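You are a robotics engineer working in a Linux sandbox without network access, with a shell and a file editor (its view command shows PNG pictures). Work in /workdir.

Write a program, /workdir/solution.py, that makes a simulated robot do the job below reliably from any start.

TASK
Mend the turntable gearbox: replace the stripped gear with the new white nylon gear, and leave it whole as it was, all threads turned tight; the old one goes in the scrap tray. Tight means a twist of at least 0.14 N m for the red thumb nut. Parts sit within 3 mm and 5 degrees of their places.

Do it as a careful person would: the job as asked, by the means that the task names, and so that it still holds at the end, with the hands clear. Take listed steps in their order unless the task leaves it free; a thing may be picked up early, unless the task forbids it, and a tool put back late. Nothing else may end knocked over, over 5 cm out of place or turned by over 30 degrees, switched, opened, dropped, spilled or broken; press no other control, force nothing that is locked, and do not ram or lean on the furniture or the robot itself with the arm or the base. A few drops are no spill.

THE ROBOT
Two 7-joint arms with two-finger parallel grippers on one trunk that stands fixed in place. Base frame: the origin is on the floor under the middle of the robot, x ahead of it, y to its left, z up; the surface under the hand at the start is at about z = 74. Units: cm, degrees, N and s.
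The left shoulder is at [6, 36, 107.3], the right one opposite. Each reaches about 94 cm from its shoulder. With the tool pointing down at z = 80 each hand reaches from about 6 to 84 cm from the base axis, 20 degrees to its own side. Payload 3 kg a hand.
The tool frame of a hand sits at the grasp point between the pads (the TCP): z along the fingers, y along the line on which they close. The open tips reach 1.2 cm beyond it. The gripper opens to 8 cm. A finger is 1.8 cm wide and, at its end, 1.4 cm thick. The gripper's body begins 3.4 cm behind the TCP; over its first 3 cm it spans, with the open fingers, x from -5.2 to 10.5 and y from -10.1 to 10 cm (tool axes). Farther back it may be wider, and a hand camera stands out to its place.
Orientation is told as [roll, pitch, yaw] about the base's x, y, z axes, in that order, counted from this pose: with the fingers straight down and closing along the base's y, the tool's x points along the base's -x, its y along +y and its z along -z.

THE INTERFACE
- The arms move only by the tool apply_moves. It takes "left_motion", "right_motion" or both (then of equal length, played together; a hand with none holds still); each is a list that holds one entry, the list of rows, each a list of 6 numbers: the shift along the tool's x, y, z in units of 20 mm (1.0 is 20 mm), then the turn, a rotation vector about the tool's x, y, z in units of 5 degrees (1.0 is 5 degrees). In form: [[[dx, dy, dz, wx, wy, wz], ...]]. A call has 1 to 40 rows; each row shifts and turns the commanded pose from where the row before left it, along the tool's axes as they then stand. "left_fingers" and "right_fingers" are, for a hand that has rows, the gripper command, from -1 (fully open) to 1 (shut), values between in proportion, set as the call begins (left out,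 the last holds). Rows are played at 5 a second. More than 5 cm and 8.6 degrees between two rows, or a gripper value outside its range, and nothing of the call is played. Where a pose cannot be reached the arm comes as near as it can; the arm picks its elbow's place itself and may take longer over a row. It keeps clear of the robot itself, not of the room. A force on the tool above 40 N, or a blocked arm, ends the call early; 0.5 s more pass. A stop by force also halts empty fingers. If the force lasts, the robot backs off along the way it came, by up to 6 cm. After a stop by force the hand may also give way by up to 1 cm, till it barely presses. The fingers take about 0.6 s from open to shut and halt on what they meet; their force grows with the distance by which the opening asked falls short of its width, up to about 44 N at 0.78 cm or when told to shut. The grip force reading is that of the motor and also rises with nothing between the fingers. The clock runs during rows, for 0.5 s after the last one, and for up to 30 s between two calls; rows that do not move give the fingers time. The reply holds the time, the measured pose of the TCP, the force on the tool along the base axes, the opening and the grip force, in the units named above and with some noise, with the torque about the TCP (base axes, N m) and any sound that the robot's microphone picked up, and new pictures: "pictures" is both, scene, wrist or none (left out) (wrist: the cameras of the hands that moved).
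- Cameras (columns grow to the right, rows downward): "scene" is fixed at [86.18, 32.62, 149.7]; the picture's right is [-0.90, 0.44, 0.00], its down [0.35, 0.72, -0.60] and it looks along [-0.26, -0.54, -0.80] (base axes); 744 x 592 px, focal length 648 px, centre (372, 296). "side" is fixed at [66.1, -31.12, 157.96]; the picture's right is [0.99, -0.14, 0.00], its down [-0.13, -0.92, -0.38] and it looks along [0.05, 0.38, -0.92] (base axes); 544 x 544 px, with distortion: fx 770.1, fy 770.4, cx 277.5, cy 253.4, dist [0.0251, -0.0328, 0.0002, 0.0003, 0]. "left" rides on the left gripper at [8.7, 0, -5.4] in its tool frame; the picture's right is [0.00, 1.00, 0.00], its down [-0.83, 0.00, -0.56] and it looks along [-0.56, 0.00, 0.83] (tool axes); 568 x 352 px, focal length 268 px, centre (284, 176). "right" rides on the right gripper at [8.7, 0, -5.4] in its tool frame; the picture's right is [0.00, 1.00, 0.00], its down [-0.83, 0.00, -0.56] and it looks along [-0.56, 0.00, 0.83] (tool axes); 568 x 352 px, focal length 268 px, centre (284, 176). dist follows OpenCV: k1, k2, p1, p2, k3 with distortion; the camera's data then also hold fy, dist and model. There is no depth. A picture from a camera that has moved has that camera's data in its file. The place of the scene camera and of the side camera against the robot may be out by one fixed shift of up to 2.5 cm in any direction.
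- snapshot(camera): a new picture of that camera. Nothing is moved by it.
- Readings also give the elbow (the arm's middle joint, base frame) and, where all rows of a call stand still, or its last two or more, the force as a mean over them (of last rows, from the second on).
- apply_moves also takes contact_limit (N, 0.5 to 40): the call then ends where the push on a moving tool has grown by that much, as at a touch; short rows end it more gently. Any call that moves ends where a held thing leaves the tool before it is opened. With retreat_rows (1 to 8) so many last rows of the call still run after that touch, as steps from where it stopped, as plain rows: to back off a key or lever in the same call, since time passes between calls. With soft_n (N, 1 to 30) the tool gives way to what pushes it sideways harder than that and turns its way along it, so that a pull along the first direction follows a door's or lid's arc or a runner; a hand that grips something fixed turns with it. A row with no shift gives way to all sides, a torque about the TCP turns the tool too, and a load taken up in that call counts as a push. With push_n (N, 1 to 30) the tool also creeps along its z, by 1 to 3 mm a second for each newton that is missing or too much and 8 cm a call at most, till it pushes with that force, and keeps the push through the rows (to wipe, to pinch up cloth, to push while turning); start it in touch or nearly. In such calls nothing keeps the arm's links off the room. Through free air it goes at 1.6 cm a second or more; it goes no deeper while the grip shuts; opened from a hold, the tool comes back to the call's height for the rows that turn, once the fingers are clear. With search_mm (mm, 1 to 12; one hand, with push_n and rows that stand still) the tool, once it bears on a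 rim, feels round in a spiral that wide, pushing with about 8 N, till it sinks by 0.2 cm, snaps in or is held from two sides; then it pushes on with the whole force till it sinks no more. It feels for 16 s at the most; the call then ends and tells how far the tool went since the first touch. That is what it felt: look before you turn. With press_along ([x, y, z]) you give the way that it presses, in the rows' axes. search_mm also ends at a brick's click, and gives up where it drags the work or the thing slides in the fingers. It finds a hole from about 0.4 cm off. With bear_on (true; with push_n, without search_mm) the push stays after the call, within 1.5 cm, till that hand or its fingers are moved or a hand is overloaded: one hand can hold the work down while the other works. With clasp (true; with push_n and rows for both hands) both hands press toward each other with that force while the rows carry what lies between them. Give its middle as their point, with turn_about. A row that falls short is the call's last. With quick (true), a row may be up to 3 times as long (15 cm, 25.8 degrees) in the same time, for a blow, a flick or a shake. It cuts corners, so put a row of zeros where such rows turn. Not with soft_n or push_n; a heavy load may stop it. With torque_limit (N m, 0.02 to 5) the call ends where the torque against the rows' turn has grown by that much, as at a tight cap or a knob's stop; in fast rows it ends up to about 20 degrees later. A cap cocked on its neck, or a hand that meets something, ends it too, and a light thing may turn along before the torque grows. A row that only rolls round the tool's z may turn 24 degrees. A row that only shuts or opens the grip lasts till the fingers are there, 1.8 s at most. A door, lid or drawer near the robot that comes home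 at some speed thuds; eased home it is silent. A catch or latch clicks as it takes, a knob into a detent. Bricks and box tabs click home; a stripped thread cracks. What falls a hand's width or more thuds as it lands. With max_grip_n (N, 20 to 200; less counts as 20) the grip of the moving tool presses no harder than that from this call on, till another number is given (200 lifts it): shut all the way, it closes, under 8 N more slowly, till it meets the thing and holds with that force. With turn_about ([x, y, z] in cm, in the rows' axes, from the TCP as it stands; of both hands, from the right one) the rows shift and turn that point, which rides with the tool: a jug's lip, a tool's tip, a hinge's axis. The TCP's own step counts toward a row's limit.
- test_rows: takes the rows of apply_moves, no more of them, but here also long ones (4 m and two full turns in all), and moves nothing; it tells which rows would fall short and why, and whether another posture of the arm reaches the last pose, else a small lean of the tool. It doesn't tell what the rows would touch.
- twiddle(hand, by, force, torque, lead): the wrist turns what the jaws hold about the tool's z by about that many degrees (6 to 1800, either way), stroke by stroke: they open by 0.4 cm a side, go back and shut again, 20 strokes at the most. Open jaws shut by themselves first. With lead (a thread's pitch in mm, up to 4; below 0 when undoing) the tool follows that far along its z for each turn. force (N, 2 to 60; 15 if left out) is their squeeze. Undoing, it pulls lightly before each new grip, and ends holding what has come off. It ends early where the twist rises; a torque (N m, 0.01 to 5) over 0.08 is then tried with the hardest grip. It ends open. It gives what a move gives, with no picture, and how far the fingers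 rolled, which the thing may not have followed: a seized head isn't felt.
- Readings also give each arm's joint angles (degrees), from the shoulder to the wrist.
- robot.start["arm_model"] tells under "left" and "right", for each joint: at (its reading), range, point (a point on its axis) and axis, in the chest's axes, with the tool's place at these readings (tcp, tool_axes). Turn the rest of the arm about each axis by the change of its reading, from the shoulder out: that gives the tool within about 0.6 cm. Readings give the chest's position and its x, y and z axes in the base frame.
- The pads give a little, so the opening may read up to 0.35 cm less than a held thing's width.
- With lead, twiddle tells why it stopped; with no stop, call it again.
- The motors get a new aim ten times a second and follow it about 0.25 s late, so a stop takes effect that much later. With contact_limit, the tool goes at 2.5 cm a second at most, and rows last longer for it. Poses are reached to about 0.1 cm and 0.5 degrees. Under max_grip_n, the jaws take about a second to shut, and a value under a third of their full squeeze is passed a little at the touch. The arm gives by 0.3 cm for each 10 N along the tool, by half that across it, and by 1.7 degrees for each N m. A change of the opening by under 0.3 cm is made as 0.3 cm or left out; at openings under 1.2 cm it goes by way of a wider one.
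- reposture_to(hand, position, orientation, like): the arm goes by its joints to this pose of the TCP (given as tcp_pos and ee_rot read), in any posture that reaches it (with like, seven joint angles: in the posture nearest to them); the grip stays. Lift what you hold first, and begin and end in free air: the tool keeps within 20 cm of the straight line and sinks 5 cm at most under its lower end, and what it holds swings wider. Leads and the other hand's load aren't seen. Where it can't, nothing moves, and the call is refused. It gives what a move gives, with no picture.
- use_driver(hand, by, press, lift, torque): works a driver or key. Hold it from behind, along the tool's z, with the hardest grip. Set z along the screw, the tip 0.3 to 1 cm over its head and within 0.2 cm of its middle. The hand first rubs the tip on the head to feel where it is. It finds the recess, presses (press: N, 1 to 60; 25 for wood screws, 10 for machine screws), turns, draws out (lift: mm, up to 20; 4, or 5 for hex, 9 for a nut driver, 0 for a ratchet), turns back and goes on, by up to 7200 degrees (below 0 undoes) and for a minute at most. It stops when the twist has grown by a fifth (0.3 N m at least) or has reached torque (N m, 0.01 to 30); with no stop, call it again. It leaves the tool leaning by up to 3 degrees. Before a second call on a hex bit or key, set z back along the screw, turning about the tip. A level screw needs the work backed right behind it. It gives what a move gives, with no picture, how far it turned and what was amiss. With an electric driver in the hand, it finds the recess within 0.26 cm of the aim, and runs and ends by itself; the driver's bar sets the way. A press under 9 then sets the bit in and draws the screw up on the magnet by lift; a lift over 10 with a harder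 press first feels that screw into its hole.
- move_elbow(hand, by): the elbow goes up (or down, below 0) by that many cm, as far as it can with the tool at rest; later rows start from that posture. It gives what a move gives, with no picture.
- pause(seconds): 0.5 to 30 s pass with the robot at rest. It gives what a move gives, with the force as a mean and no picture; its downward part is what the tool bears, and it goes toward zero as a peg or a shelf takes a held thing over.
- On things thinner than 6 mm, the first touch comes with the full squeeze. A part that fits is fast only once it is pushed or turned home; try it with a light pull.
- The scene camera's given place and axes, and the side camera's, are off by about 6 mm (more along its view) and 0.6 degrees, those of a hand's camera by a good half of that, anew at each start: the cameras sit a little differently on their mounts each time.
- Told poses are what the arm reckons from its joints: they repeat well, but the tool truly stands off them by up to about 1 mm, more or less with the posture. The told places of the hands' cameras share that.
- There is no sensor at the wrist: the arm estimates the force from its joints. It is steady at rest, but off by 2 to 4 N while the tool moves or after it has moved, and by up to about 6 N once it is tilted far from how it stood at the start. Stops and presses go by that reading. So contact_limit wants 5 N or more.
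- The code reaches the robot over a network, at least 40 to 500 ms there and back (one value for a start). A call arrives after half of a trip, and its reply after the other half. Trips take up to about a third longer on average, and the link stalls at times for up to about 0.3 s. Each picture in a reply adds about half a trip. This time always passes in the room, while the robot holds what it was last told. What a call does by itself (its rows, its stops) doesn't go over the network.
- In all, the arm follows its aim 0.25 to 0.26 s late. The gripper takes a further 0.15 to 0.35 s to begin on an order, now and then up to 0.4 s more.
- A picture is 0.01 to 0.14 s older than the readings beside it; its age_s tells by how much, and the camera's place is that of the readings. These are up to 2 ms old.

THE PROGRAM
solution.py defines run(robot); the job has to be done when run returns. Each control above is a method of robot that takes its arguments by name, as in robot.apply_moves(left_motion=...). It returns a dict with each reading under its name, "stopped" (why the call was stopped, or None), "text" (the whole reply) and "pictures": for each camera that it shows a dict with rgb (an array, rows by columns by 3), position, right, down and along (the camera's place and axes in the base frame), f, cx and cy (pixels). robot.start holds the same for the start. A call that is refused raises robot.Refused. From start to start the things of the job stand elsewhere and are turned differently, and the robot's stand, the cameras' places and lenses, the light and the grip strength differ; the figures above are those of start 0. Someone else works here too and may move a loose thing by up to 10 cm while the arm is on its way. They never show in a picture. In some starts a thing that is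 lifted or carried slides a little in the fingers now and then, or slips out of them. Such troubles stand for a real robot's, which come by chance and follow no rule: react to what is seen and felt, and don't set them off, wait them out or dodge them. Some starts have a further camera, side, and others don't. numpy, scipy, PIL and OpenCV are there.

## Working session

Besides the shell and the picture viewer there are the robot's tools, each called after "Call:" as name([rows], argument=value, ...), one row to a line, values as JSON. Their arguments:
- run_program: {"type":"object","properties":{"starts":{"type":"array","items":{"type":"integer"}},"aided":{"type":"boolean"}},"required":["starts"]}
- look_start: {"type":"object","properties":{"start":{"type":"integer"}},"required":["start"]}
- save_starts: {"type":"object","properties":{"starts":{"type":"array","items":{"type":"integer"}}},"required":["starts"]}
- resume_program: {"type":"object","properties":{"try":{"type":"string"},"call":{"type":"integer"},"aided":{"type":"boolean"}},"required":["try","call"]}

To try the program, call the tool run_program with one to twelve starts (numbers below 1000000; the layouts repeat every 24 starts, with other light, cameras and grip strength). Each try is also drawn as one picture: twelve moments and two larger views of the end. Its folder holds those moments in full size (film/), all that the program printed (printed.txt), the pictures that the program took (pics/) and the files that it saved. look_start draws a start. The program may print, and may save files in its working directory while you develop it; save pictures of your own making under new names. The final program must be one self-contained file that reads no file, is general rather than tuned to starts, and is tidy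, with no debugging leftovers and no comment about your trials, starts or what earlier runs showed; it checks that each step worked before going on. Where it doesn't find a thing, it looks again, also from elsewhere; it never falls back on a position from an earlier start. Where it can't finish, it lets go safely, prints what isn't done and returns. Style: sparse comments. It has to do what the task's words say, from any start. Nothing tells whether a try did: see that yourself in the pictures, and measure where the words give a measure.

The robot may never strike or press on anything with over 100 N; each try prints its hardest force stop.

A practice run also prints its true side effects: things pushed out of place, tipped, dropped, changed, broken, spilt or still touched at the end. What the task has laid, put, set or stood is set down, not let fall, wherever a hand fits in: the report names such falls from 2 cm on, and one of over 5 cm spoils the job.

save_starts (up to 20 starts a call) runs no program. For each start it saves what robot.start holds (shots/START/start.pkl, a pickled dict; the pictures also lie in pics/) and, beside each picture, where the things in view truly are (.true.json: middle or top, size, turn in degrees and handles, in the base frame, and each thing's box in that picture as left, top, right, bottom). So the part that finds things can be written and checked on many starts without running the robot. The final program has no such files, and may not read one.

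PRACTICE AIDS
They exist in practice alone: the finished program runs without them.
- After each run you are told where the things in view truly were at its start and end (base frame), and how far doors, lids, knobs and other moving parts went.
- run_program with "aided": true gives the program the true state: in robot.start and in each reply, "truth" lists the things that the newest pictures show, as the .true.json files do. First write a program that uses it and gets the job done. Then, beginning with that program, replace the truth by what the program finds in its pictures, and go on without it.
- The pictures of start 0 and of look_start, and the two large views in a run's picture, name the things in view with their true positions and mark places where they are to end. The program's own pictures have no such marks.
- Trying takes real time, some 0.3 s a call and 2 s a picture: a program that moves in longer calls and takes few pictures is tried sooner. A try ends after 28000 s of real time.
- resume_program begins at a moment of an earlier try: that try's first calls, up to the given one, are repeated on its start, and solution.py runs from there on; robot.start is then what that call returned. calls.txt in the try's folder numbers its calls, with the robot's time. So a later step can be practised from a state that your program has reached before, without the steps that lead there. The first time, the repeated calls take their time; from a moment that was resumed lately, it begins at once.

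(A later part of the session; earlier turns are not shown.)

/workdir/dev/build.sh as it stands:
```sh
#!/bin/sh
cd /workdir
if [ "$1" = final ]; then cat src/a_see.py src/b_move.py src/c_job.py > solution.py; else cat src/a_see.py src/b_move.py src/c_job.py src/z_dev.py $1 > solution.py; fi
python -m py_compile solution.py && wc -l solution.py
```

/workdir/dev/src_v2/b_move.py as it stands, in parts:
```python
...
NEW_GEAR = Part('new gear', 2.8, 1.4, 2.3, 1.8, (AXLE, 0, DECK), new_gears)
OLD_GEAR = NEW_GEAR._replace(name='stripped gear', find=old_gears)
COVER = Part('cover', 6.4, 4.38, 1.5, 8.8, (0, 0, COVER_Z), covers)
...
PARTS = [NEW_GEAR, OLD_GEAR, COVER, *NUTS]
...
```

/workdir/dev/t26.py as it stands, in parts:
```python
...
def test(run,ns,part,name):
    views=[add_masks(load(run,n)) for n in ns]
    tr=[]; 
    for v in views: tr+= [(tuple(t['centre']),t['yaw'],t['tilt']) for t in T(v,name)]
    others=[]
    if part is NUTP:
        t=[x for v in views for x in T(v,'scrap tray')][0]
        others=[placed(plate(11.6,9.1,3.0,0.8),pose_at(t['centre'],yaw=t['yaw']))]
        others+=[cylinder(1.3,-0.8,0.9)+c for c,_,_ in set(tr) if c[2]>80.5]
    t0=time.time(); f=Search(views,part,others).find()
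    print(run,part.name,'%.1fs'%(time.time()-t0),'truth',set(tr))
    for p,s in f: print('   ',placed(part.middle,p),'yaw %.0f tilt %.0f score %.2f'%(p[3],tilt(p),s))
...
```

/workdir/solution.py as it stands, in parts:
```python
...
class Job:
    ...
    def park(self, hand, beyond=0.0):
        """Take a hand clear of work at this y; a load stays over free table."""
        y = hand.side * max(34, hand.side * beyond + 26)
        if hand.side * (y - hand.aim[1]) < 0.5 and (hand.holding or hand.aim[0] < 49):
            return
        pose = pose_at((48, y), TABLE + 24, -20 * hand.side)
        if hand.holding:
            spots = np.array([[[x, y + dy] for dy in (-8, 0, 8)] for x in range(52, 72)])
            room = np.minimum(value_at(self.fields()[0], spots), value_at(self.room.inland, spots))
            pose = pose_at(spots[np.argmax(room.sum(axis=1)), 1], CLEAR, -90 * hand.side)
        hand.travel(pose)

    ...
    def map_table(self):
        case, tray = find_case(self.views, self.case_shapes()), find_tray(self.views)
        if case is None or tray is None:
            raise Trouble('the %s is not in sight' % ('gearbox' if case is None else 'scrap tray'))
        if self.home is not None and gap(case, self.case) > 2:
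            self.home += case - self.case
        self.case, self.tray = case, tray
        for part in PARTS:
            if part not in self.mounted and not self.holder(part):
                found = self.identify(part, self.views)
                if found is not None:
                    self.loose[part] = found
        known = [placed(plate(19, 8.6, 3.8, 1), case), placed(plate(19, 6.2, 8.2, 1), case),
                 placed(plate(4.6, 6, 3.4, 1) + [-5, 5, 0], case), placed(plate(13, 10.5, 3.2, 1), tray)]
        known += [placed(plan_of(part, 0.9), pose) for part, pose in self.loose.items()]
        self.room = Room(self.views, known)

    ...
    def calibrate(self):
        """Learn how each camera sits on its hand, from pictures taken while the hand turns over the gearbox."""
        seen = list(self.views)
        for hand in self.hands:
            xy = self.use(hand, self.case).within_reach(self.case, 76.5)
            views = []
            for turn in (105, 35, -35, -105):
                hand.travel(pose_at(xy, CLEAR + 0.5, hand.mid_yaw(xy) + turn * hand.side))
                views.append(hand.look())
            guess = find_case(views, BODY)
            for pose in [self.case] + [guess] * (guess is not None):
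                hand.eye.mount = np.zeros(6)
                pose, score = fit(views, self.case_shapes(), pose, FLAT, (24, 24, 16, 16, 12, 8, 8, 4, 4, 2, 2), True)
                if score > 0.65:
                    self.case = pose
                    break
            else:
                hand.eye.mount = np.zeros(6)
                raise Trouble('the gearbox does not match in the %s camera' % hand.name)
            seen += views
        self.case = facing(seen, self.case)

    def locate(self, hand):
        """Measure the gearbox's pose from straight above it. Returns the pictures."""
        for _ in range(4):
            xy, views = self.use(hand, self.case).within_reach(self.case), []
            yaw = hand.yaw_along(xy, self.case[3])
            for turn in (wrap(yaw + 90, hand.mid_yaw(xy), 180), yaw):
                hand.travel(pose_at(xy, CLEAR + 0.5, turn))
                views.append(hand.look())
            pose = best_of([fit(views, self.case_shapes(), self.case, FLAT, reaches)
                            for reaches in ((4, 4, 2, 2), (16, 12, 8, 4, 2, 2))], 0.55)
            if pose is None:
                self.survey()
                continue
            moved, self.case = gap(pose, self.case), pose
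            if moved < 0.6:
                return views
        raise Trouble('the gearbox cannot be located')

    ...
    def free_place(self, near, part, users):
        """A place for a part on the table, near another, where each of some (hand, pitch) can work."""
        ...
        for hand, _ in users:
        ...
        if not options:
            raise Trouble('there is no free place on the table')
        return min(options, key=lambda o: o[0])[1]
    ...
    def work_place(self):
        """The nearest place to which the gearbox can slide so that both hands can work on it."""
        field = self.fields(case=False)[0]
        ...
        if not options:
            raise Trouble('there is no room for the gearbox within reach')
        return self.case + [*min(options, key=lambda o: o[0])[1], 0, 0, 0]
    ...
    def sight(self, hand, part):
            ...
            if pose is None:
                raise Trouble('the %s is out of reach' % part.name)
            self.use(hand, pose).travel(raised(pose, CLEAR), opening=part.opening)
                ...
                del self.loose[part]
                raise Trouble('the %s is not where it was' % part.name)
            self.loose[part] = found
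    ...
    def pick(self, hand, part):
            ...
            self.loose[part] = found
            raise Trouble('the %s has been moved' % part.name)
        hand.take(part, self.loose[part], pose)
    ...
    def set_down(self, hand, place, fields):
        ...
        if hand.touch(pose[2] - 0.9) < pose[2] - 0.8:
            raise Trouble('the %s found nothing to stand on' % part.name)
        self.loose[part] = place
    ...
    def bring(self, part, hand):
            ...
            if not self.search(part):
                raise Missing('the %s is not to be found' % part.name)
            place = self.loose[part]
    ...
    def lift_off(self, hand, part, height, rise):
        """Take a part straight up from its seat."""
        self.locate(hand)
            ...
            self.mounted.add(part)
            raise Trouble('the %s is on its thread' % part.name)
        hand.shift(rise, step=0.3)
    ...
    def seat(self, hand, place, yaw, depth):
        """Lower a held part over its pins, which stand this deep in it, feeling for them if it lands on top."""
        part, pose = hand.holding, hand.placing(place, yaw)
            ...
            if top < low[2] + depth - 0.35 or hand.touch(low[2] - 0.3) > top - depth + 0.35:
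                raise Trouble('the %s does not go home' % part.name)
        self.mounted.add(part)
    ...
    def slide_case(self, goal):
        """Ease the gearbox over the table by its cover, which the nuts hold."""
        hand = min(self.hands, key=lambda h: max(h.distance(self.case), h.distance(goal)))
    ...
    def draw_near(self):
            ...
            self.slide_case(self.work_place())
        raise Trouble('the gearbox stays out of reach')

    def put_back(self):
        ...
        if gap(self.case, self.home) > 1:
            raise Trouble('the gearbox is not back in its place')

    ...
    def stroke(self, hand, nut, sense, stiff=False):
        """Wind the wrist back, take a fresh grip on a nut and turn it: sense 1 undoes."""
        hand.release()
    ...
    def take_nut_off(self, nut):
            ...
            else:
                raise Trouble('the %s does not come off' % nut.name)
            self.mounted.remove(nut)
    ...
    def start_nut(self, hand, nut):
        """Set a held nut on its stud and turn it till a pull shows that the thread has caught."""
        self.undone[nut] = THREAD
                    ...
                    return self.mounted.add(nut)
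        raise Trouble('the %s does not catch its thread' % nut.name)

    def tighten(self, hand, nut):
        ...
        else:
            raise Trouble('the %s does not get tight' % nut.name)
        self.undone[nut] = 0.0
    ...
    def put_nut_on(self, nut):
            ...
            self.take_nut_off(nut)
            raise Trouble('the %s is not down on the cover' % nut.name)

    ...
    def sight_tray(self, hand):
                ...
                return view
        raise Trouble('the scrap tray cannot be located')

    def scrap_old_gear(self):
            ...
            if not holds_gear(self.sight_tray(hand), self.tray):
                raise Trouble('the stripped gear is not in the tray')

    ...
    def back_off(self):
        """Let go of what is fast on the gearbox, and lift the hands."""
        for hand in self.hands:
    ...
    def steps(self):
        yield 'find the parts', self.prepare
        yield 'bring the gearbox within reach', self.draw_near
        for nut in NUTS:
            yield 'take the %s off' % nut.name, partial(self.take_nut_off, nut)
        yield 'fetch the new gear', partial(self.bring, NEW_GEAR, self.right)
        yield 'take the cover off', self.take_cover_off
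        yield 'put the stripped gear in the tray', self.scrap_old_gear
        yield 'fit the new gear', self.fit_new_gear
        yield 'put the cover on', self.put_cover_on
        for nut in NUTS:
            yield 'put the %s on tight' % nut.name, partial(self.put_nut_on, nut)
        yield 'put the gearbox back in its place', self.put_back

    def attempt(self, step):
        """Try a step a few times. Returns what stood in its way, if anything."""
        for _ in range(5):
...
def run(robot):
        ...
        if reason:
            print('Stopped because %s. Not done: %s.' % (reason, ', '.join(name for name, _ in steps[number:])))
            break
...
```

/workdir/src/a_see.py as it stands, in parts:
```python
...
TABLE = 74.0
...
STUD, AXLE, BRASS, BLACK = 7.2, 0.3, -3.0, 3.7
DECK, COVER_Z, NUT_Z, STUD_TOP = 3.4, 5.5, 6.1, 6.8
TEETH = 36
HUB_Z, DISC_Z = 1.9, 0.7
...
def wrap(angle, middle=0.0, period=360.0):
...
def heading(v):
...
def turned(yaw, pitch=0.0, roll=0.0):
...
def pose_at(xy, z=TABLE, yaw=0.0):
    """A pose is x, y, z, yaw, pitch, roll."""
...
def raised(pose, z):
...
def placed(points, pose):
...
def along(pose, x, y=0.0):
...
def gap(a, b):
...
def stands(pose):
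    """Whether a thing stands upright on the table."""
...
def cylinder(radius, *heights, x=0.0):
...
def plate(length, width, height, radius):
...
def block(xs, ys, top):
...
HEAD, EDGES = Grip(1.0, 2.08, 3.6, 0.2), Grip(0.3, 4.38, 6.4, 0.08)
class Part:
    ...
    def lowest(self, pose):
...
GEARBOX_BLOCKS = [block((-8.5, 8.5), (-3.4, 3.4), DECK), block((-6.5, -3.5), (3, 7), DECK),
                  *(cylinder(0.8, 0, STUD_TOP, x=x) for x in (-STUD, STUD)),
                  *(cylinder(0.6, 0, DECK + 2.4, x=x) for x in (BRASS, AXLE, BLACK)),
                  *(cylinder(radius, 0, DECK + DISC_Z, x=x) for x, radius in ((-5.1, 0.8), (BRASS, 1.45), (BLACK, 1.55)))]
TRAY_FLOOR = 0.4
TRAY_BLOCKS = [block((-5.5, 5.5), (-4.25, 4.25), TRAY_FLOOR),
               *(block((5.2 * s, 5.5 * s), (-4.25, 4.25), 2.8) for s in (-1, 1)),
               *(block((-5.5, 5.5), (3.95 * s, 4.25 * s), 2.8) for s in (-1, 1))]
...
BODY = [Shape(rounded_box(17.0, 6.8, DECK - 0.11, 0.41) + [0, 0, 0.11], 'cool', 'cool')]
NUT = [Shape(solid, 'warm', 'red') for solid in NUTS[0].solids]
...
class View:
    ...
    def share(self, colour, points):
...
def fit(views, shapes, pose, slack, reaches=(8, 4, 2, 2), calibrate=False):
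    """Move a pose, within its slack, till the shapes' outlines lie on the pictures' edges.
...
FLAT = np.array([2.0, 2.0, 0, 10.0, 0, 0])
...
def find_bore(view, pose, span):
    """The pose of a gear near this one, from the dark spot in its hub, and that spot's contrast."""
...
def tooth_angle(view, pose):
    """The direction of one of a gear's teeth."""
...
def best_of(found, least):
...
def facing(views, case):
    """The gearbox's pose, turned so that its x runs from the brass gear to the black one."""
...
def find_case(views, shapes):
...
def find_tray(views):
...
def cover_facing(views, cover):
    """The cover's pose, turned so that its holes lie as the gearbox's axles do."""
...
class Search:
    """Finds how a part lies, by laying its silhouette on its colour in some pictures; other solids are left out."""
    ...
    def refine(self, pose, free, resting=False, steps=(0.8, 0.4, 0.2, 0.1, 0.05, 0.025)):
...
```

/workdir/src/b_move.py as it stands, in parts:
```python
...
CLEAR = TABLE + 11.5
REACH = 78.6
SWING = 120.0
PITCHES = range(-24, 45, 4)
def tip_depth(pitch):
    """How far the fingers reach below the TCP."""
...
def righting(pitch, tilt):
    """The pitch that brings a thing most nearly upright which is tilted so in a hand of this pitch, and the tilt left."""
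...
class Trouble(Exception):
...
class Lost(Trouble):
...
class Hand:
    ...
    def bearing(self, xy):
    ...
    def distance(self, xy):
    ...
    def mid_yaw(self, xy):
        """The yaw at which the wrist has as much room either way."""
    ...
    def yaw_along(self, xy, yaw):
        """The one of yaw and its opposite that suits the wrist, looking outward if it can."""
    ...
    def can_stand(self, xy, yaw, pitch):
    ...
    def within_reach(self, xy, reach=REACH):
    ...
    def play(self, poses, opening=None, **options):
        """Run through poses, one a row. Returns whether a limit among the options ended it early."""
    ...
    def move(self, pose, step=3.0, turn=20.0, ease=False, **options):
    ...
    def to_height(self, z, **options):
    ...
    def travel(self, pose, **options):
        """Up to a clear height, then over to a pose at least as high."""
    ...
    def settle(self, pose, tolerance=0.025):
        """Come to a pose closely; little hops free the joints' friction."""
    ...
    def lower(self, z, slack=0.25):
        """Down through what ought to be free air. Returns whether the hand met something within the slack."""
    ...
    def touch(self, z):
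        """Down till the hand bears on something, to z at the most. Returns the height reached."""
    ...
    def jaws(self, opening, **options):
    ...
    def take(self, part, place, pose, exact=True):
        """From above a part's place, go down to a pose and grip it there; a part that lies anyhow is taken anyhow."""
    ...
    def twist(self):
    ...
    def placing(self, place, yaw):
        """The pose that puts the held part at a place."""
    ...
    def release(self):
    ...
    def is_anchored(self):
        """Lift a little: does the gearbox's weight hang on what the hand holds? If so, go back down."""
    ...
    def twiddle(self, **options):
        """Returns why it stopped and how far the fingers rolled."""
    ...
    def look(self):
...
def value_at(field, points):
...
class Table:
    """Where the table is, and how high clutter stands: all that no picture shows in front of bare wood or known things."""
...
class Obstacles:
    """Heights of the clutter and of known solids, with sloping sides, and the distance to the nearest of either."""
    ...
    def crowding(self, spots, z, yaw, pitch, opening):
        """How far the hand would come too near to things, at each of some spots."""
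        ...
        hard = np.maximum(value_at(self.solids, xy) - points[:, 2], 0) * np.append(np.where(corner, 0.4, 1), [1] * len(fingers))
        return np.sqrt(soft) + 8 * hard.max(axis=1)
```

```bash
cd /workdir && sed -i 's/return np.sqrt(soft) + 8 \* hard.max(axis=1)/return 0.5 * soft + 10 * hard.max(axis=1)/' src/b_move.py && cat > src/c_job.py <<'EOF'


# ---------------------------------------------------------------- the job

LEAD = 0.1
THREAD = 2160
TIGHT = 0.2


class Job:
    def __init__(self, robot):
        self.left, self.right = self.hands = [Hand(robot, name) for name in ('left', 'right')]
        self.case = self.home = self.tray = self.table = None
        self.views = []
        self.mounted = {OLD_GEAR, COVER, *NUTS}
        self.loose, self.leads = {}, {}
        self.tried = []
        self.undone = dict.fromkeys(NUTS, 0.0)

    def nearest(self, xy):
        return min(self.hands, key=lambda hand: hand.distance(xy))

    def holder(self, part):
        return next((hand for hand in self.hands if hand.holding is part), None)

    def lift(self, part):
        """How high a nut stands on its thread."""
        return float(np.clip(self.undone.get(part, 0), 0, THREAD)) * LEAD / 360

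    def place(self, part):
        """Where a part sits on the gearbox."""
        xyz = placed(part.seat, self.case)
        return pose_at(xyz, xyz[2] + self.lift(part), self.case[3])

    def case_shapes(self):
        return BODY + [shape._replace(points=shape.points + nut.seat + [0, 0, self.lift(nut)])
                       for nut in NUTS if nut in self.mounted for shape in NUT]

    def obstacles(self, without=None, case=True):
        poses = {part: self.place(part) for part in self.mounted if case} | self.loose
        solids = [placed(solid, pose) for part, pose in poses.items() if part is not without for solid in part.solids]
        solids += [placed(solid, self.tray) for solid in TRAY_BLOCKS]
        solids += [placed(solid, self.case) for solid in GEARBOX_BLOCKS if case]
        return Obstacles(self.table, solids)

    def park(self, hand, beyond=0.0):
        """Take a hand clear of work at this y; a load stays over free table."""
        y = hand.side * max(34, hand.side * beyond + 26)
        if hand.side * (y - hand.aim[1]) < 0.5 and (hand.holding or hand.aim[0] < 49):
            return
        pose = pose_at((48, y), TABLE + 24, -20 * hand.side)
        if hand.holding:
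            spots = np.array([[[x, y + dy] for dy in (-8, 0, 8)] for x in range(52, 72)])
            room = np.minimum(value_at(self.obstacles().room, spots), value_at(self.table.inland, spots))
            pose = pose_at(spots[np.argmax(room.sum(axis=1)), 1], CLEAR, -90 * hand.side)
        hand.travel(pose)

    def use(self, hand, place=(0, 0)):
        self.park(self.right if hand is self.left else self.left, place[1])
        return hand

    # ------------------------------------------------------------ looking

    def survey(self, wider=False):
        spots = [(58, 32), (72, 22), (58, 18), (58, 4)] + [(72, 6), (48, 12), (72, 40)] * wider
        views = []
        for hand in self.hands:
            if wider or hand.holding is not COVER:
                self.put_aside(hand)
                self.use(hand)
                for x, y in spots:
                    hand.travel(pose_at((x, y * hand.side), TABLE + 26))
                    views.append(hand.look())
        self.views = views
        self.map_table()

    def note_case(self, pose):
        self.case = pose if self.case is None else pose_at(pose, yaw=wrap(pose[3], self.case[3], 180))

    def map_table(self):
        case, tray = find_case(self.views, self.case_shapes()), find_tray(self.views)
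        if case is None or tray is None:
            raise Trouble('the %s is not in sight' % ('gearbox' if case is None else 'scrap tray'))
        self.note_case(case)
        self.tray = tray
        known = [placed(solid, self.case) for solid in (plate(19, 8.6, 3.8, 1), plate(19, 6.2, 8.2, 1), block((-7.3, -2.7), (2, 8), DECK))]
        known += [placed(plate(13, 10.5, 3.2, 1), tray)]
        for part in PARTS:
            if part not in self.mounted and not self.holder(part):
                self.leads[part] = self.search(part, self.views).leads()
                known += [placed(plate(*part.size + [2, 2, 1], 1), pose) for pose in self.leads[part][:2]]
        self.table = Table(self.views, known)

    def search(self, part, views):
        others = []
        if part in NUTS:
            poses = {nut: self.place(nut) for nut in NUTS if nut in self.mounted} | self.loose
            others = [placed(cylinder(1.3, -0.2, 1.7), poses[nut]) for nut in NUTS if nut is not part and nut in poses]
            others += [placed(plate(11.6, 9.1, 3.0, 0.8), self.tray)]
        return Search(views, part, others)

    def examine(self, part, lead):
        """Look at a place from four sides. Returns whether the part is there, and notes how it lies."""
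        for _ in range(3):
            hand = min(self.hands, key=lambda h: h.distance(lead) + 15 * bool(h.holding))
            self.put_aside(hand)
            self.use(hand, lead)
            middle, views = hand.mid_yaw(lead), []
            for turn in np.array([135, 45, -45, -135]) * (1 if hand.aim[3] > middle else -1):
                pose = pose_at(lead, CLEAR + 1, middle + turn)
                hand.travel(pose_at(hand.within_reach(along(pose, -4)), *pose[2:4]))
                views.append(hand.look())
            search = self.search(part, views)
            found = best_of([(pose, search.score(pose)) for pose in map(search.attitude, search.leads([lead]))], 0.7)
            if found is None:
                return False
            self.loose[part] = cover_facing(views, found) if part is COVER and stands(found) else found
            if gap(found, lead) < 3:
                break
            lead = found
        return True

    def find(self, part):
        """See how a loose part lies: near its last place, or else wherever a survey hints at it."""
        leads = [self.loose.pop(part)] if part in self.loose else []
        for wider in (False, True, None):
            if any(self.examine(part, lead) for lead in leads):
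                return self.loose[part]
            if wider is not None:
                self.survey(wider)
                leads = self.leads[part]
        raise Trouble('the %s is not to be found' % part.name)

    def calibrate(self):
        """Learn how each camera sits on its hand, from pictures taken while the hand turns over the gearbox."""
        seen = []
        for hand in self.hands:
            xy = self.use(hand, self.case).within_reach(self.case, 76.5)
            views = []
            for turn in (105, 35, -35, -105):
                hand.travel(pose_at(xy, CLEAR + 0.5, hand.mid_yaw(xy) + turn * hand.side))
                views.append(hand.look())
            guess = find_case(views, BODY)
            for pose in [self.case] + [guess] * (guess is not None):
                hand.eye.mount = np.zeros(6)
                pose, score = fit(views, self.case_shapes(), pose, FLAT, (24, 24, 16, 16, 12, 8, 8, 4, 4, 2, 2), True)
                if score > 0.65:
                    self.note_case(pose)
                    break
            else:
                hand.eye.mount = np.zeros(6)
                raise Trouble('the gearbox does not match in the %s camera' % hand.name)
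            seen += views
        return seen

    def locate(self, hand):
        """Measure the gearbox's pose from straight above it. Returns the pictures."""
        for _ in range(4):
            xy, views = self.use(hand, self.case).within_reach(self.case), []
            yaw = hand.yaw_along(xy, self.case[3])
            for turn in (wrap(yaw + 90, hand.mid_yaw(xy), 180), yaw):
                hand.travel(pose_at(xy, CLEAR + 0.5, turn))
                views.append(hand.look())
            pose = best_of([fit(views, self.case_shapes(), self.case, FLAT, reaches)
                            for reaches in ((4, 4, 2, 2), (16, 12, 8, 4, 2, 2))], 0.55)
            if pose is None:
                self.survey()
                continue
            moved, self.case = gap(pose, self.case), pose
            if moved < 0.6:
                return views
        raise Trouble('the gearbox cannot be located')

    def locate_tray(self, hand):
        for _ in range(4):
            xy = self.use(hand, self.tray).within_reach(self.tray)
            hand.travel(pose_at(xy, CLEAR + 4, hand.bearing(xy)))
            tray = find_tray([hand.look()])
            if tray is None:
                self.survey()
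                continue
            moved, self.tray = gap(tray, self.tray), tray
            if moved < 1.0:
                return
        raise Trouble('the scrap tray cannot be located')

    # ------------------------------------------------------------ loose parts

    def approach(self, hand, part, pitches=PITCHES):
        """The best pose in which to grip a loose part, and its cost: crowding, lean, and the tilt that would be left."""
        place, obstacles = self.loose[part], self.obstacles(part)
        grip, axis = part.grip(place), turned(*place[3:])[:, 2]
        centre, floor = placed([0, 0, grip.height], place), part.lowest(place)
        yaws = place[3] + np.array([0, 180]) if part is COVER else heading(axis) + np.arange(0, 360, 7.5)
        options = [(np.inf, None)]
        for yaw, pitch in itertools.product(wrap(yaws, hand.mid_yaw(centre)), pitches):
            if hand.can_stand(centre, yaw, pitch):
                pose = np.array([*centre[:2], max(centre[2] - 0.3, floor + grip.tips + tip_depth(pitch)), yaw, pitch, 0])
                ahead, across, up = axis @ turned(yaw)
                cost = obstacles.crowding(centre[None], *pose[2:5], grip.opening)[0]
                cost += 8 * abs(across) + 0.04 * righting(pitch, np.degrees(np.arctan2(ahead, up)))[1]
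                cost += 0.015 * abs(pitch) + 0.002 * abs(yaw - hand.bearing(centre))
                cost += sum(np.exp(-np.abs(wrap(pose - old)[3:]).sum() / 30) for old in self.tried if gap(old, pose) < 1)
                options.append((cost, pose))
        return min(options, key=lambda option: option[0])

    def pick(self, hand, part, exact=False):
        """Take a loose part; exactly means from straight above, with the part upright in the fingers."""
        place, pose = self.loose[part], self.approach(hand, part, [0] if exact else PITCHES)[1]
        if pose is None:
            raise Trouble('the %s is out of reach' % part.name)
        self.tried.append(pose.copy())
        self.use(hand, pose).travel(raised(pose, CLEAR), opening=part.grip(place).opening)
        if exact:
            found = self.measure(hand.look(), part)
            pose[:2] += found[:2] - place[:2]
            place = found
            hand.move(raised(pose, CLEAR))
        hand.lower(pose[2] + 2.2)
        if hand.look().share('wood', placed(0.5 * part.points + 0.5 * part.middle, place)) > 0.5:
            raise Trouble('the %s has been moved' % part.name)
        hand.take(part, place, pose, exact)
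        del self.loose[part]
        if part in NUTS and gap(place, self.place(part)) < 0.5 and hand.is_anchored():
            self.mounted.add(part)
            raise Trouble('the %s is on its thread' % part.name)
        hand.shift(1.5, step=0.5)

    def measure(self, view, part):
        """The pose of a part that stands under the hand."""
        search = self.search(part, [view])
        place = search.refine(self.loose[part], (0, 1), steps=(0.2, 0.1, 0.05, 0.025))
        if search.score(place) < 0.6 or gap(place, self.loose[part]) > 0.5:
            raise Trouble('the %s is not where it was' % part.name)
        if part is NEW_GEAR:
            place, contrast = find_bore(view, place, 0.3)
            if contrast < 0.2:
                raise Trouble('the new gear shows no bore')
            place[3] = tooth_angle(view, place)
        return place

    def set_down(self, hand, spots, costs, floor=TABLE):
        """Stand what a hand holds on the best of some spots, as upright as it can be, and let go."""
        part, obstacles = hand.holding, self.obstacles()
        pitch = hand.aim[4]
        ahead, _, up = turned(0, pitch) @ hand.axes[:, 2]
        tilt = np.degrees(np.arctan2(ahead, up))
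        options = []
        for lean, yaw in itertools.product({round(righting(pitch, tilt)[0]), 0}, range(-180, 180, 15)):
            load = (part.points @ hand.axes.T + hand.offset) @ turned(yaw, lean).T
            z = floor + max(-load[:, 2].min(), tip_depth(lean))
            cost = costs + obstacles.crowding(spots, z + 0.2, yaw, lean, hand.opening)
            cost += 0.1 * abs(tilt + lean - pitch) * (part is not OLD_GEAR) + 0.003 * np.abs(wrap(yaw - hand.aim[3]))
            xy = spots[:, None] + load[::6, :2]
            room = np.minimum(value_at(obstacles.room, xy), value_at(self.table.inland, xy)).min(axis=1)
            cost += 2 * np.maximum(3 - room, 0) + 1e3 * ~hand.can_stand(spots, yaw, lean)
            spot = spots[np.argmin(cost)]
            options.append((cost.min(), np.array([*spot, z, wrap(yaw, hand.mid_yaw(spot)), lean, 0])))
        pose = min(options, key=lambda option: option[0])[1]
        self.use(hand, pose).travel(raised(pose, CLEAR))
        hand.lower(pose[2] + 1.6)
        if hand.touch(pose[2] - 0.9) < pose[2] - 0.8:
            raise Trouble('the %s found nothing to stand on' % part.name)
        self.loose[part] = pose_at(placed(hand.offset, pose), floor, pose[3] + hand.twist() * (part is COVER))
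        hand.release()
        hand.shift(2.5, step=0.8)

    def put_aside(self, hand, receiver=None):
        """Stand whatever a hand holds on free table nearby, where it or another hand can take it again."""
        if not hand.holding:
            return
        obstacles, receiver, near = self.obstacles(), receiver or hand, hand.aim[:2]
        spots = near + np.array(list(itertools.product(np.arange(-36, 36.1, 1.5), repeat=2)))
        inland = value_at(self.table.inland, spots)
        keep = (value_at(obstacles.room, spots) > 3) & (inland > 3) & (np.abs(receiver.distance(spots) - 62) < REACH - 64)
        spots, inland = spots[keep], inland[keep]
        if not len(spots):
            raise Trouble('there is no free place on the table')
        ways = near + np.linspace(0, 1, 10)[:, None] * (spots - near)[:, None]
        costs = 0.1 * np.linalg.norm(spots - near, axis=1) + 0.3 * np.maximum(11 - inland, 0)
        costs += 2 * (np.linalg.norm(ways - self.tray[:2], axis=2).min(axis=1) < 7)
        costs += 2 * np.min([obstacles.crowding(spots, TABLE + 1.4, yaw, 0, 5.0)
                             for yaw in receiver.mid_yaw(near) + np.arange(-105, 106, 15)], axis=0)
        self.set_down(hand, spots, costs)

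    def bring(self, part, hand, exact=True):
        """Have a part lie where a hand can take it, moving it and setting it upright as often as that needs."""
        for _ in range(8):
            if self.holder(part):
                self.put_aside(self.holder(part), hand)
            place = self.find(part)
            costs = {h: self.approach(h, part)[0] + 2 * bool(h.holding) for h in self.hands}
            porter = min(costs, key=costs.get)
            if (stands(place) or not exact) and self.approach(hand, part, [0] if exact else PITCHES)[0] < costs[porter] + 2:
                return
            self.put_aside(porter)
            self.pick(porter, part)
        raise Trouble('the %s cannot be set ready' % part.name)

    def fetch(self, hand, part):
        """Take a loose part afresh, with the gearbox's pose newly measured."""
        if hand.holding is not part:
            self.put_aside(hand)
        self.bring(part, hand)
        self.locate(hand)
        self.pick(hand, part, exact=True)

    def lift_off(self, hand, part, height, rise):
        """Take a part straight up from its seat."""
        self.put_aside(hand)
        self.locate(hand)
        place = self.place(part)
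        pose = pose_at(place, place[2] + height, hand.yaw_along(place, place[3]))
        hand.travel(raised(pose, CLEAR), opening=part.grip(place).opening)
        hand.take(part, place, pose)
        self.mounted.remove(part)
        hand.shift(rise, step=0.3)

    def seat(self, hand, period, depth):
        """Lower a held part over its pins, which stand this deep in it, feeling for them if it lands on top."""
        part, place = hand.holding, self.place(hand.holding)
        yaw = wrap(place[3] - hand.twist(), hand.yaw_along(place, place[3]) if period < 360 else hand.mid_yaw(place), period)
        pose = hand.placing(place, yaw)
        self.use(hand, pose).travel(raised(pose, CLEAR))
        hand.lower(pose[2] + depth + 1.4)
        hand.settle(raised(pose, pose[2] + depth + 1.1))
        if hand.touch(pose[2] - 0.6) > pose[2] + 0.25:
            hand.play([hand.aim.copy()] * 3, push_n=8, search_mm=5)
            hand.touch(pose[2] - 0.6)
        if hand.pose[2] > pose[2] + 0.25:
            # It may have slid in the fingers: feel how high it stands beside its pins.
            low = hand.pose.copy()
            hand.shift(depth + 0.6, step=0.3)
            hand.move(raised(pose_at(along(low, 0, 0.8), yaw=yaw), hand.aim[2]))
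            top = hand.touch(low[2])
            hand.shift(0.6)
            hand.settle(raised(low, hand.aim[2]))
            if top < low[2] + depth - 0.35 or hand.touch(low[2] - 0.3) > top - depth + 0.35:
                raise Trouble('the %s does not go home' % part.name)
        if hand.pose[2] < pose[2] - 0.5:
            raise Trouble('the %s does not meet its seat' % part.name)
        self.mounted.add(part)
        hand.release()
        hand.shift(2.5, step=0.5)

    # ------------------------------------------------------------ the gearbox's place

    def prepare(self):
        self.survey(self.table is not None)
        views = self.calibrate()
        self.case = case = facing(views + self.views, self.case)
        self.map_table()
        self.case = case
        if self.leads[NEW_GEAR]:
            self.loose[NEW_GEAR] = self.leads[NEW_GEAR][0]
        self.find(NEW_GEAR)
        self.locate(self.nearest(case))
        self.home = self.case.copy()

    def workable(self, pose, reach):
        studs = [along(pose, x) for x in (-STUD, STUD)]
        return all(hand.distance(pose) < reach for hand in self.hands) and all(self.nearest(xy).distance(xy) < reach for xy in studs)

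    def work_place(self):
        """The nearest place to which the gearbox can slide so that both hands can work on it."""
        field = self.obstacles(case=False).room
        plan = [[x, y, 0] for x in np.linspace(-8.5, 8.5, 9) for y in (-3.4, 0, 3.4)] + [[-6.5, 7, 0], [-3.5, 7, 0]]
        plan = placed(plan, self.case)
        room = min(2.0, value_at(field, plan).min() - 0.3)
        options = []
        for shift in itertools.product(np.arange(-18, 18.1, 0.5), repeat=2):
            shift = np.array([*shift, 0])
            if self.workable(self.case + [*shift, 0, 0, 0], REACH - 1):
                way = plan + np.linspace(0, 1, 12)[:, None, None] * shift
                squeeze = np.maximum(room - value_at(field, way), 0).max()
                overhang = (value_at(self.table.inland, plan + shift) < 1).sum()
                if overhang <= 6:
                    options.append((np.linalg.norm(shift) + 10 * squeeze + overhang, shift))
        if not options:
            raise Trouble('there is no room for the gearbox within reach')
        return self.case + [*min(options, key=lambda option: option[0])[1], 0, 0, 0]

    def slide_case(self, goal):
        """Ease the gearbox over the table by its cover, which the nuts hold."""
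        hand = min(self.hands, key=lambda h: max(h.distance(self.case), h.distance(goal)))
        self.locate(hand)
        x = min(np.arange(-4, 4.1, 0.25), key=lambda x: abs(x + 0.5) + 10 * max(
            0, max(hand.distance(along(p, x)) for p in (self.case, goal)) - REACH - 0.7))
        yaw, z = hand.yaw_along(self.case, self.case[3]), TABLE + COVER_Z + 0.3
        hand.travel(pose_at(along(self.case, x), CLEAR, yaw), opening=EDGES.opening)
        hand.lower(z + 0.3)
        hand.settle(raised(hand.aim, z), 0.04)
        hand.grip(COVER, self.place(COVER), 200)
        try:
            hand.shift(0.6, step=0.2)
            hand.move(pose_at(along(goal, x), z + 0.6, yaw + wrap(goal[3] - self.case[3])), step=0.6, turn=2.0, ease=True)
            self.case = goal.copy()
        finally:
            hand.to_height(z, step=0.2)
            hand.release()
        self.locate(hand)

    def draw_near(self):
        for slides in range(4):
            if self.workable(self.case, REACH):
                return slides and self.calibrate()
            self.slide_case(self.work_place())
        raise Trouble('the gearbox stays out of reach')

    def put_back(self):
        for _ in range(3):
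            if gap(self.case, self.home) < 0.2 and abs(wrap(self.case[3] - self.home[3])) < 1.5:
                return
            self.slide_case(self.home)
        if gap(self.case, self.home) > 1:
            raise Trouble('the gearbox is not back in its place')

    # ------------------------------------------------------------ nuts

    def nut_pose(self, hand, nut, turn):
        place = self.place(nut)
        return pose_at(place, place[2] + 1.55, hand.mid_yaw(place) + turn)

    def over_nut(self, hand, nut, turn):
        self.put_aside(hand)
        self.locate(hand)
        pose = self.nut_pose(hand, nut, turn)
        hand.travel(raised(pose, CLEAR), opening=HEAD.opening)
        hand.lower(pose[2] + 0.3)
        hand.settle(pose, 0.05)

    def stroke(self, hand, nut, sense, stiff=False):
        """Wind the wrist back, take a fresh grip on a nut and turn it: sense 1 undoes."""
        hand.release()
        hand.move(self.nut_pose(hand, nut, -sense * SWING))
        hand.grip(nut, self.place(nut), 40 if stiff else 25)
        self.undone[nut] += sense * 2 * SWING
        if stiff:
            hand.shift(0, sense * 45, turn=5.0)
        hand.shift(sense * LEAD * 2 * SWING / 360, sense * (2 * SWING - 45 * stiff))

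    def take_nut_off(self, nut):
        hand = self.nearest(self.place(nut))
        if nut in self.mounted:
            self.over_nut(hand, nut, -SWING)
            for count in range(14):
                self.stroke(hand, nut, 1, stiff=not count)
                if self.undone[nut] >= THREAD - 2 * SWING and not hand.is_anchored():
                    break
            else:
                raise Trouble('the %s does not come off' % nut.name)
            self.mounted.remove(nut)
        self.bring(nut, hand)

    def start_nut(self, hand, nut):
        """Set a held nut on its stud and turn it till a pull shows that the thread has caught."""
        self.undone[nut] = THREAD
        pose = self.nut_pose(hand, nut, SWING)
        hand.travel(raised(pose, CLEAR))
        hand.lower(pose[2] + 1.5)
        hand.settle(raised(pose, pose[2] + 1.2))
        if hand.touch(pose[2] - 0.55) > pose[2] - 0.4:
            hand.shift(-0.1)
            hand.shift(-LEAD * 2 * SWING / 360, -2 * SWING, turn=10.0)
            if hand.is_anchored():
                self.undone[nut] -= 2 * SWING
                return self.mounted.add(nut)
        raise Trouble('the %s does not catch its thread' % nut.name)

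    def tighten(self, hand, nut):
        while self.undone[nut] > 3 * SWING:
            self.stroke(hand, nut, -1)
        hand.release()
        hand.settle(self.nut_pose(hand, nut, 0) + [0, 0, 0.1, 0, 0, 0], 0.05)
        firm = 0
        for _ in range(6):
            stopped, rolled = hand.twiddle(by=720, force=25, torque=TIGHT, lead=10 * LEAD)
            self.undone[nut] -= rolled
            firm = firm + 1 if 'torque' in stopped else 0
            if firm > 1 and (rolled < 45 or self.undone[nut] < -3 * SWING):
                break
        else:
            raise Trouble('the %s does not get tight' % nut.name)
        self.undone[nut] = 0.0
        hand.jaws(HEAD.opening)
        hand.settle(self.nut_pose(hand, nut, 0), 0.05)
        hand.grip(nut, self.place(nut))
        hand.shift(0, -20, turn=2.0)
        hand.release()
        hand.shift(2.0, step=0.5)

    def put_nut_on(self, nut):
        hand = self.nearest(self.place(nut))
        if nut in self.mounted:
            self.over_nut(hand, nut, SWING)
        else:
            self.fetch(hand, nut)
            self.start_nut(hand, nut)
        self.tighten(hand, nut)
        views = self.locate(hand)
        pose, score = fit(views, NUT, self.place(nut), [0.2, 0.2, 1, 0, 0, 0], (12, 8, 4, 2, 2))
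        if score < 0.4 or pose[2] > TABLE + NUT_Z + 0.25:
            self.undone[nut] = THREAD
            self.take_nut_off(nut)
            raise Trouble('the %s is not down on the cover' % nut.name)

    # ------------------------------------------------------------ cover and gears

    def take_cover_off(self):
        if COVER in self.mounted:
            self.lift_off(self.left, COVER, 0.0, 2.0)
        elif not self.holder(COVER):
            self.bring(COVER, self.left)
        self.park(self.left, self.case[1])

    def in_tray(self, place):
        x, y, z = (placed(OLD_GEAR.middle, place) - self.tray[:3]) @ turned(self.tray[3])
        return abs(x) < 4.6 and abs(y) < 3.4 and z < 2.5

    def scrap_old_gear(self):
        hand = self.right
        if hand.holding is not OLD_GEAR:
            self.locate_tray(hand)
            if OLD_GEAR in self.mounted:
                self.lift_off(hand, OLD_GEAR, 2.2, 3.2)
            elif self.in_tray(self.find(OLD_GEAR)) and self.approach(hand, OLD_GEAR)[0] > 8:
                return
            else:
                self.bring(OLD_GEAR, hand, exact=False)
                self.pick(hand, OLD_GEAR)
        shifts = np.array(list(itertools.product(np.arange(-3, 3.1, 0.5), np.arange(-1.5, 1.6, 0.5), [0])))
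        self.set_down(hand, placed(shifts, self.tray)[:, :2], 0.5 * np.linalg.norm(shifts, axis=1), TABLE + TRAY_FLOOR)
        if not self.in_tray(self.find(OLD_GEAR)):
            raise Trouble('the stripped gear is not in the tray')

    def fit_new_gear(self):
        hand, seat = self.right, self.place(NEW_GEAR)
        if NEW_GEAR not in self.mounted:
            self.fetch(hand, NEW_GEAR)
            self.seat(hand, 360 / TEETH, 2.4)
        views = self.locate(hand)
        if min(view.share('white', placed(cylinder(1.25, DISC_Z), self.place(NEW_GEAR))) for view in views) < 0.6:
            raise Lost('the new gear is not on its axle', NEW_GEAR, seat)

    def put_cover_on(self):
        hand = self.left
        if hand.holding is COVER:
            self.locate(hand)
        else:
            self.fetch(hand, COVER)
        try:
            self.seat(hand, 360, 1.3)
        except Trouble:
            self.put_aside(hand)
            raise

    # ------------------------------------------------------------ the whole

    def back_off(self):
        """Let go of what is fast on the gearbox, and lift the hands."""
        for hand in self.hands:
            with suppress(Trouble):
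                if hand.holding in self.mounted:
                    hand.release()
                if hand.aim[2] < CLEAR - 0.2:
                    hand.to_height(CLEAR, step=0.8)

    def finish(self):
        self.back_off()
        for hand in self.hands:
            with suppress(Trouble):
                self.put_aside(hand)
            with suppress(Trouble):
                if hand.holding:
                    hand.touch(TABLE + 1)
                    hand.release()
                self.park(hand)

    def steps(self):
        yield 'find the parts', self.prepare
        yield 'bring the gearbox within reach', self.draw_near
        for nut in NUTS:
            yield 'take the %s off' % nut.name, partial(self.take_nut_off, nut)
        yield 'fetch the new gear', partial(self.bring, NEW_GEAR, self.right)
        yield 'take the cover off', self.take_cover_off
        yield 'put the stripped gear in the tray', self.scrap_old_gear
        yield 'fit the new gear', self.fit_new_gear
        yield 'put the cover on', self.put_cover_on
        for nut in NUTS:
            yield 'put the %s on tight' % nut.name, partial(self.put_nut_on, nut)
        yield 'put the gearbox back in its place', self.put_back

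    def attempt(self, step):
        """Try a step a few times. Returns what stood in its way, if anything."""
        for _ in range(6):
            try:
                step()
                return None
            except Trouble as trouble:
                reason = str(trouble)
                if isinstance(trouble, Lost) and not (trouble.part is COVER and self.mounted & {*NUTS}):
                    self.mounted.discard(trouble.part)
                    self.loose[trouble.part] = trouble.place
                self.back_off()
        return reason


def run(robot):
    job = Job(robot)
    steps = list(job.steps())
    for number, (_, step) in enumerate(steps):
        reason = job.attempt(step)
        if reason:
            print('Stopped because %s. Not done: %s.' % (reason, ', '.join(name for name, _ in steps[number:])))
            break
    job.finish()
EOF
dev/build.sh final; python dev/lint.py
```

```text
1357 solution.py
undefined set()
no attr set()
unused set()
```

```bash
cd /workdir; ls; ls dev src runs | head -150; wc -l src/*.py; cat dev/build.sh
```

```text
__pycache__
dev
pics
runs
shots
solution.py
src
start0
summ.py
summ.txt
v
dev:
base.py
build.sh
c_job_v1.py
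crop.py
e1.py
e10.py
e11.py
e2.py
e3.py
e4.py
e5.py
e6.py
e7.py
e8.py
e9.py
f_drop.py
finder.py
held.py
lib.py
lint.py
locerr.py
mont.py
ov.py
show.sh
src_v1
src_v2
t1.py
t2.py
t20.py
t21.py
t22.py
t23.py
t24.py
t25.py
t26.py
t27.py
t3.py
t4.py
t5.py
t6.py
t7.py
t8.py
t9.py

runs:
003_start1
004_start1
005_start1
006_start1
006_start2
006_start3
006_start4
007_start1
008_start1
009_start1
010_start1
011_start0
011_start1
011_start10
011_start11
011_start2
011_start3
011_start4
011_start5
011_start6
011_start7
011_start8
011_start9
012_start1
013_start1
014_start1
015_start1
016_start1
017_start0
017_start1
017_start3
018_start0
018_start1
018_start3
019_start3
020_start3
021_start0
021_start10
021_start11
021_start12
021_start2
021_start3
021_start4
021_start5
021_start6
021_start7
021_start8
021_start9
022_start3
023_start3
024_start0
024_start10
024_start11
024_start12
024_start13
024_start2
024_start4
024_start5
024_start6
024_start7
024_start8
024_start9
025_start0
025_start2
025_start6
026_start0
026_start10
026_start11
026_start12
026_start13
026_start14
026_start15
026_start4
026_start5
026_start7
026_start8
026_start9
027_start10
028_start10
028_start16
028_start17
028_start18
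028_start19
028_start20
028_start21
028_start22
028_start23
028_start25
028_start26
028_start27
029_start20
030_start20
030_start28
030_start29
030_start30
030_start31
030_start32
030_start33
030_start34
030_start35
030_start36
030_start37
030_start38

  444 src/a_see.py
  297 src/b_move.py
  616 src/c_job.py
  111 src/z_dev.py
 1468 total
#!/bin/sh
cd /workdir
if [ "$1" = final ]; then cat src/a_see.py src/b_move.py src/c_job.py > solution.py; else cat src/a_see.py src/b_move.py src/c_job.py src/z_dev.py $1 > solution.py; fi
python -m py_compile solution.py && wc -l solution.py
```

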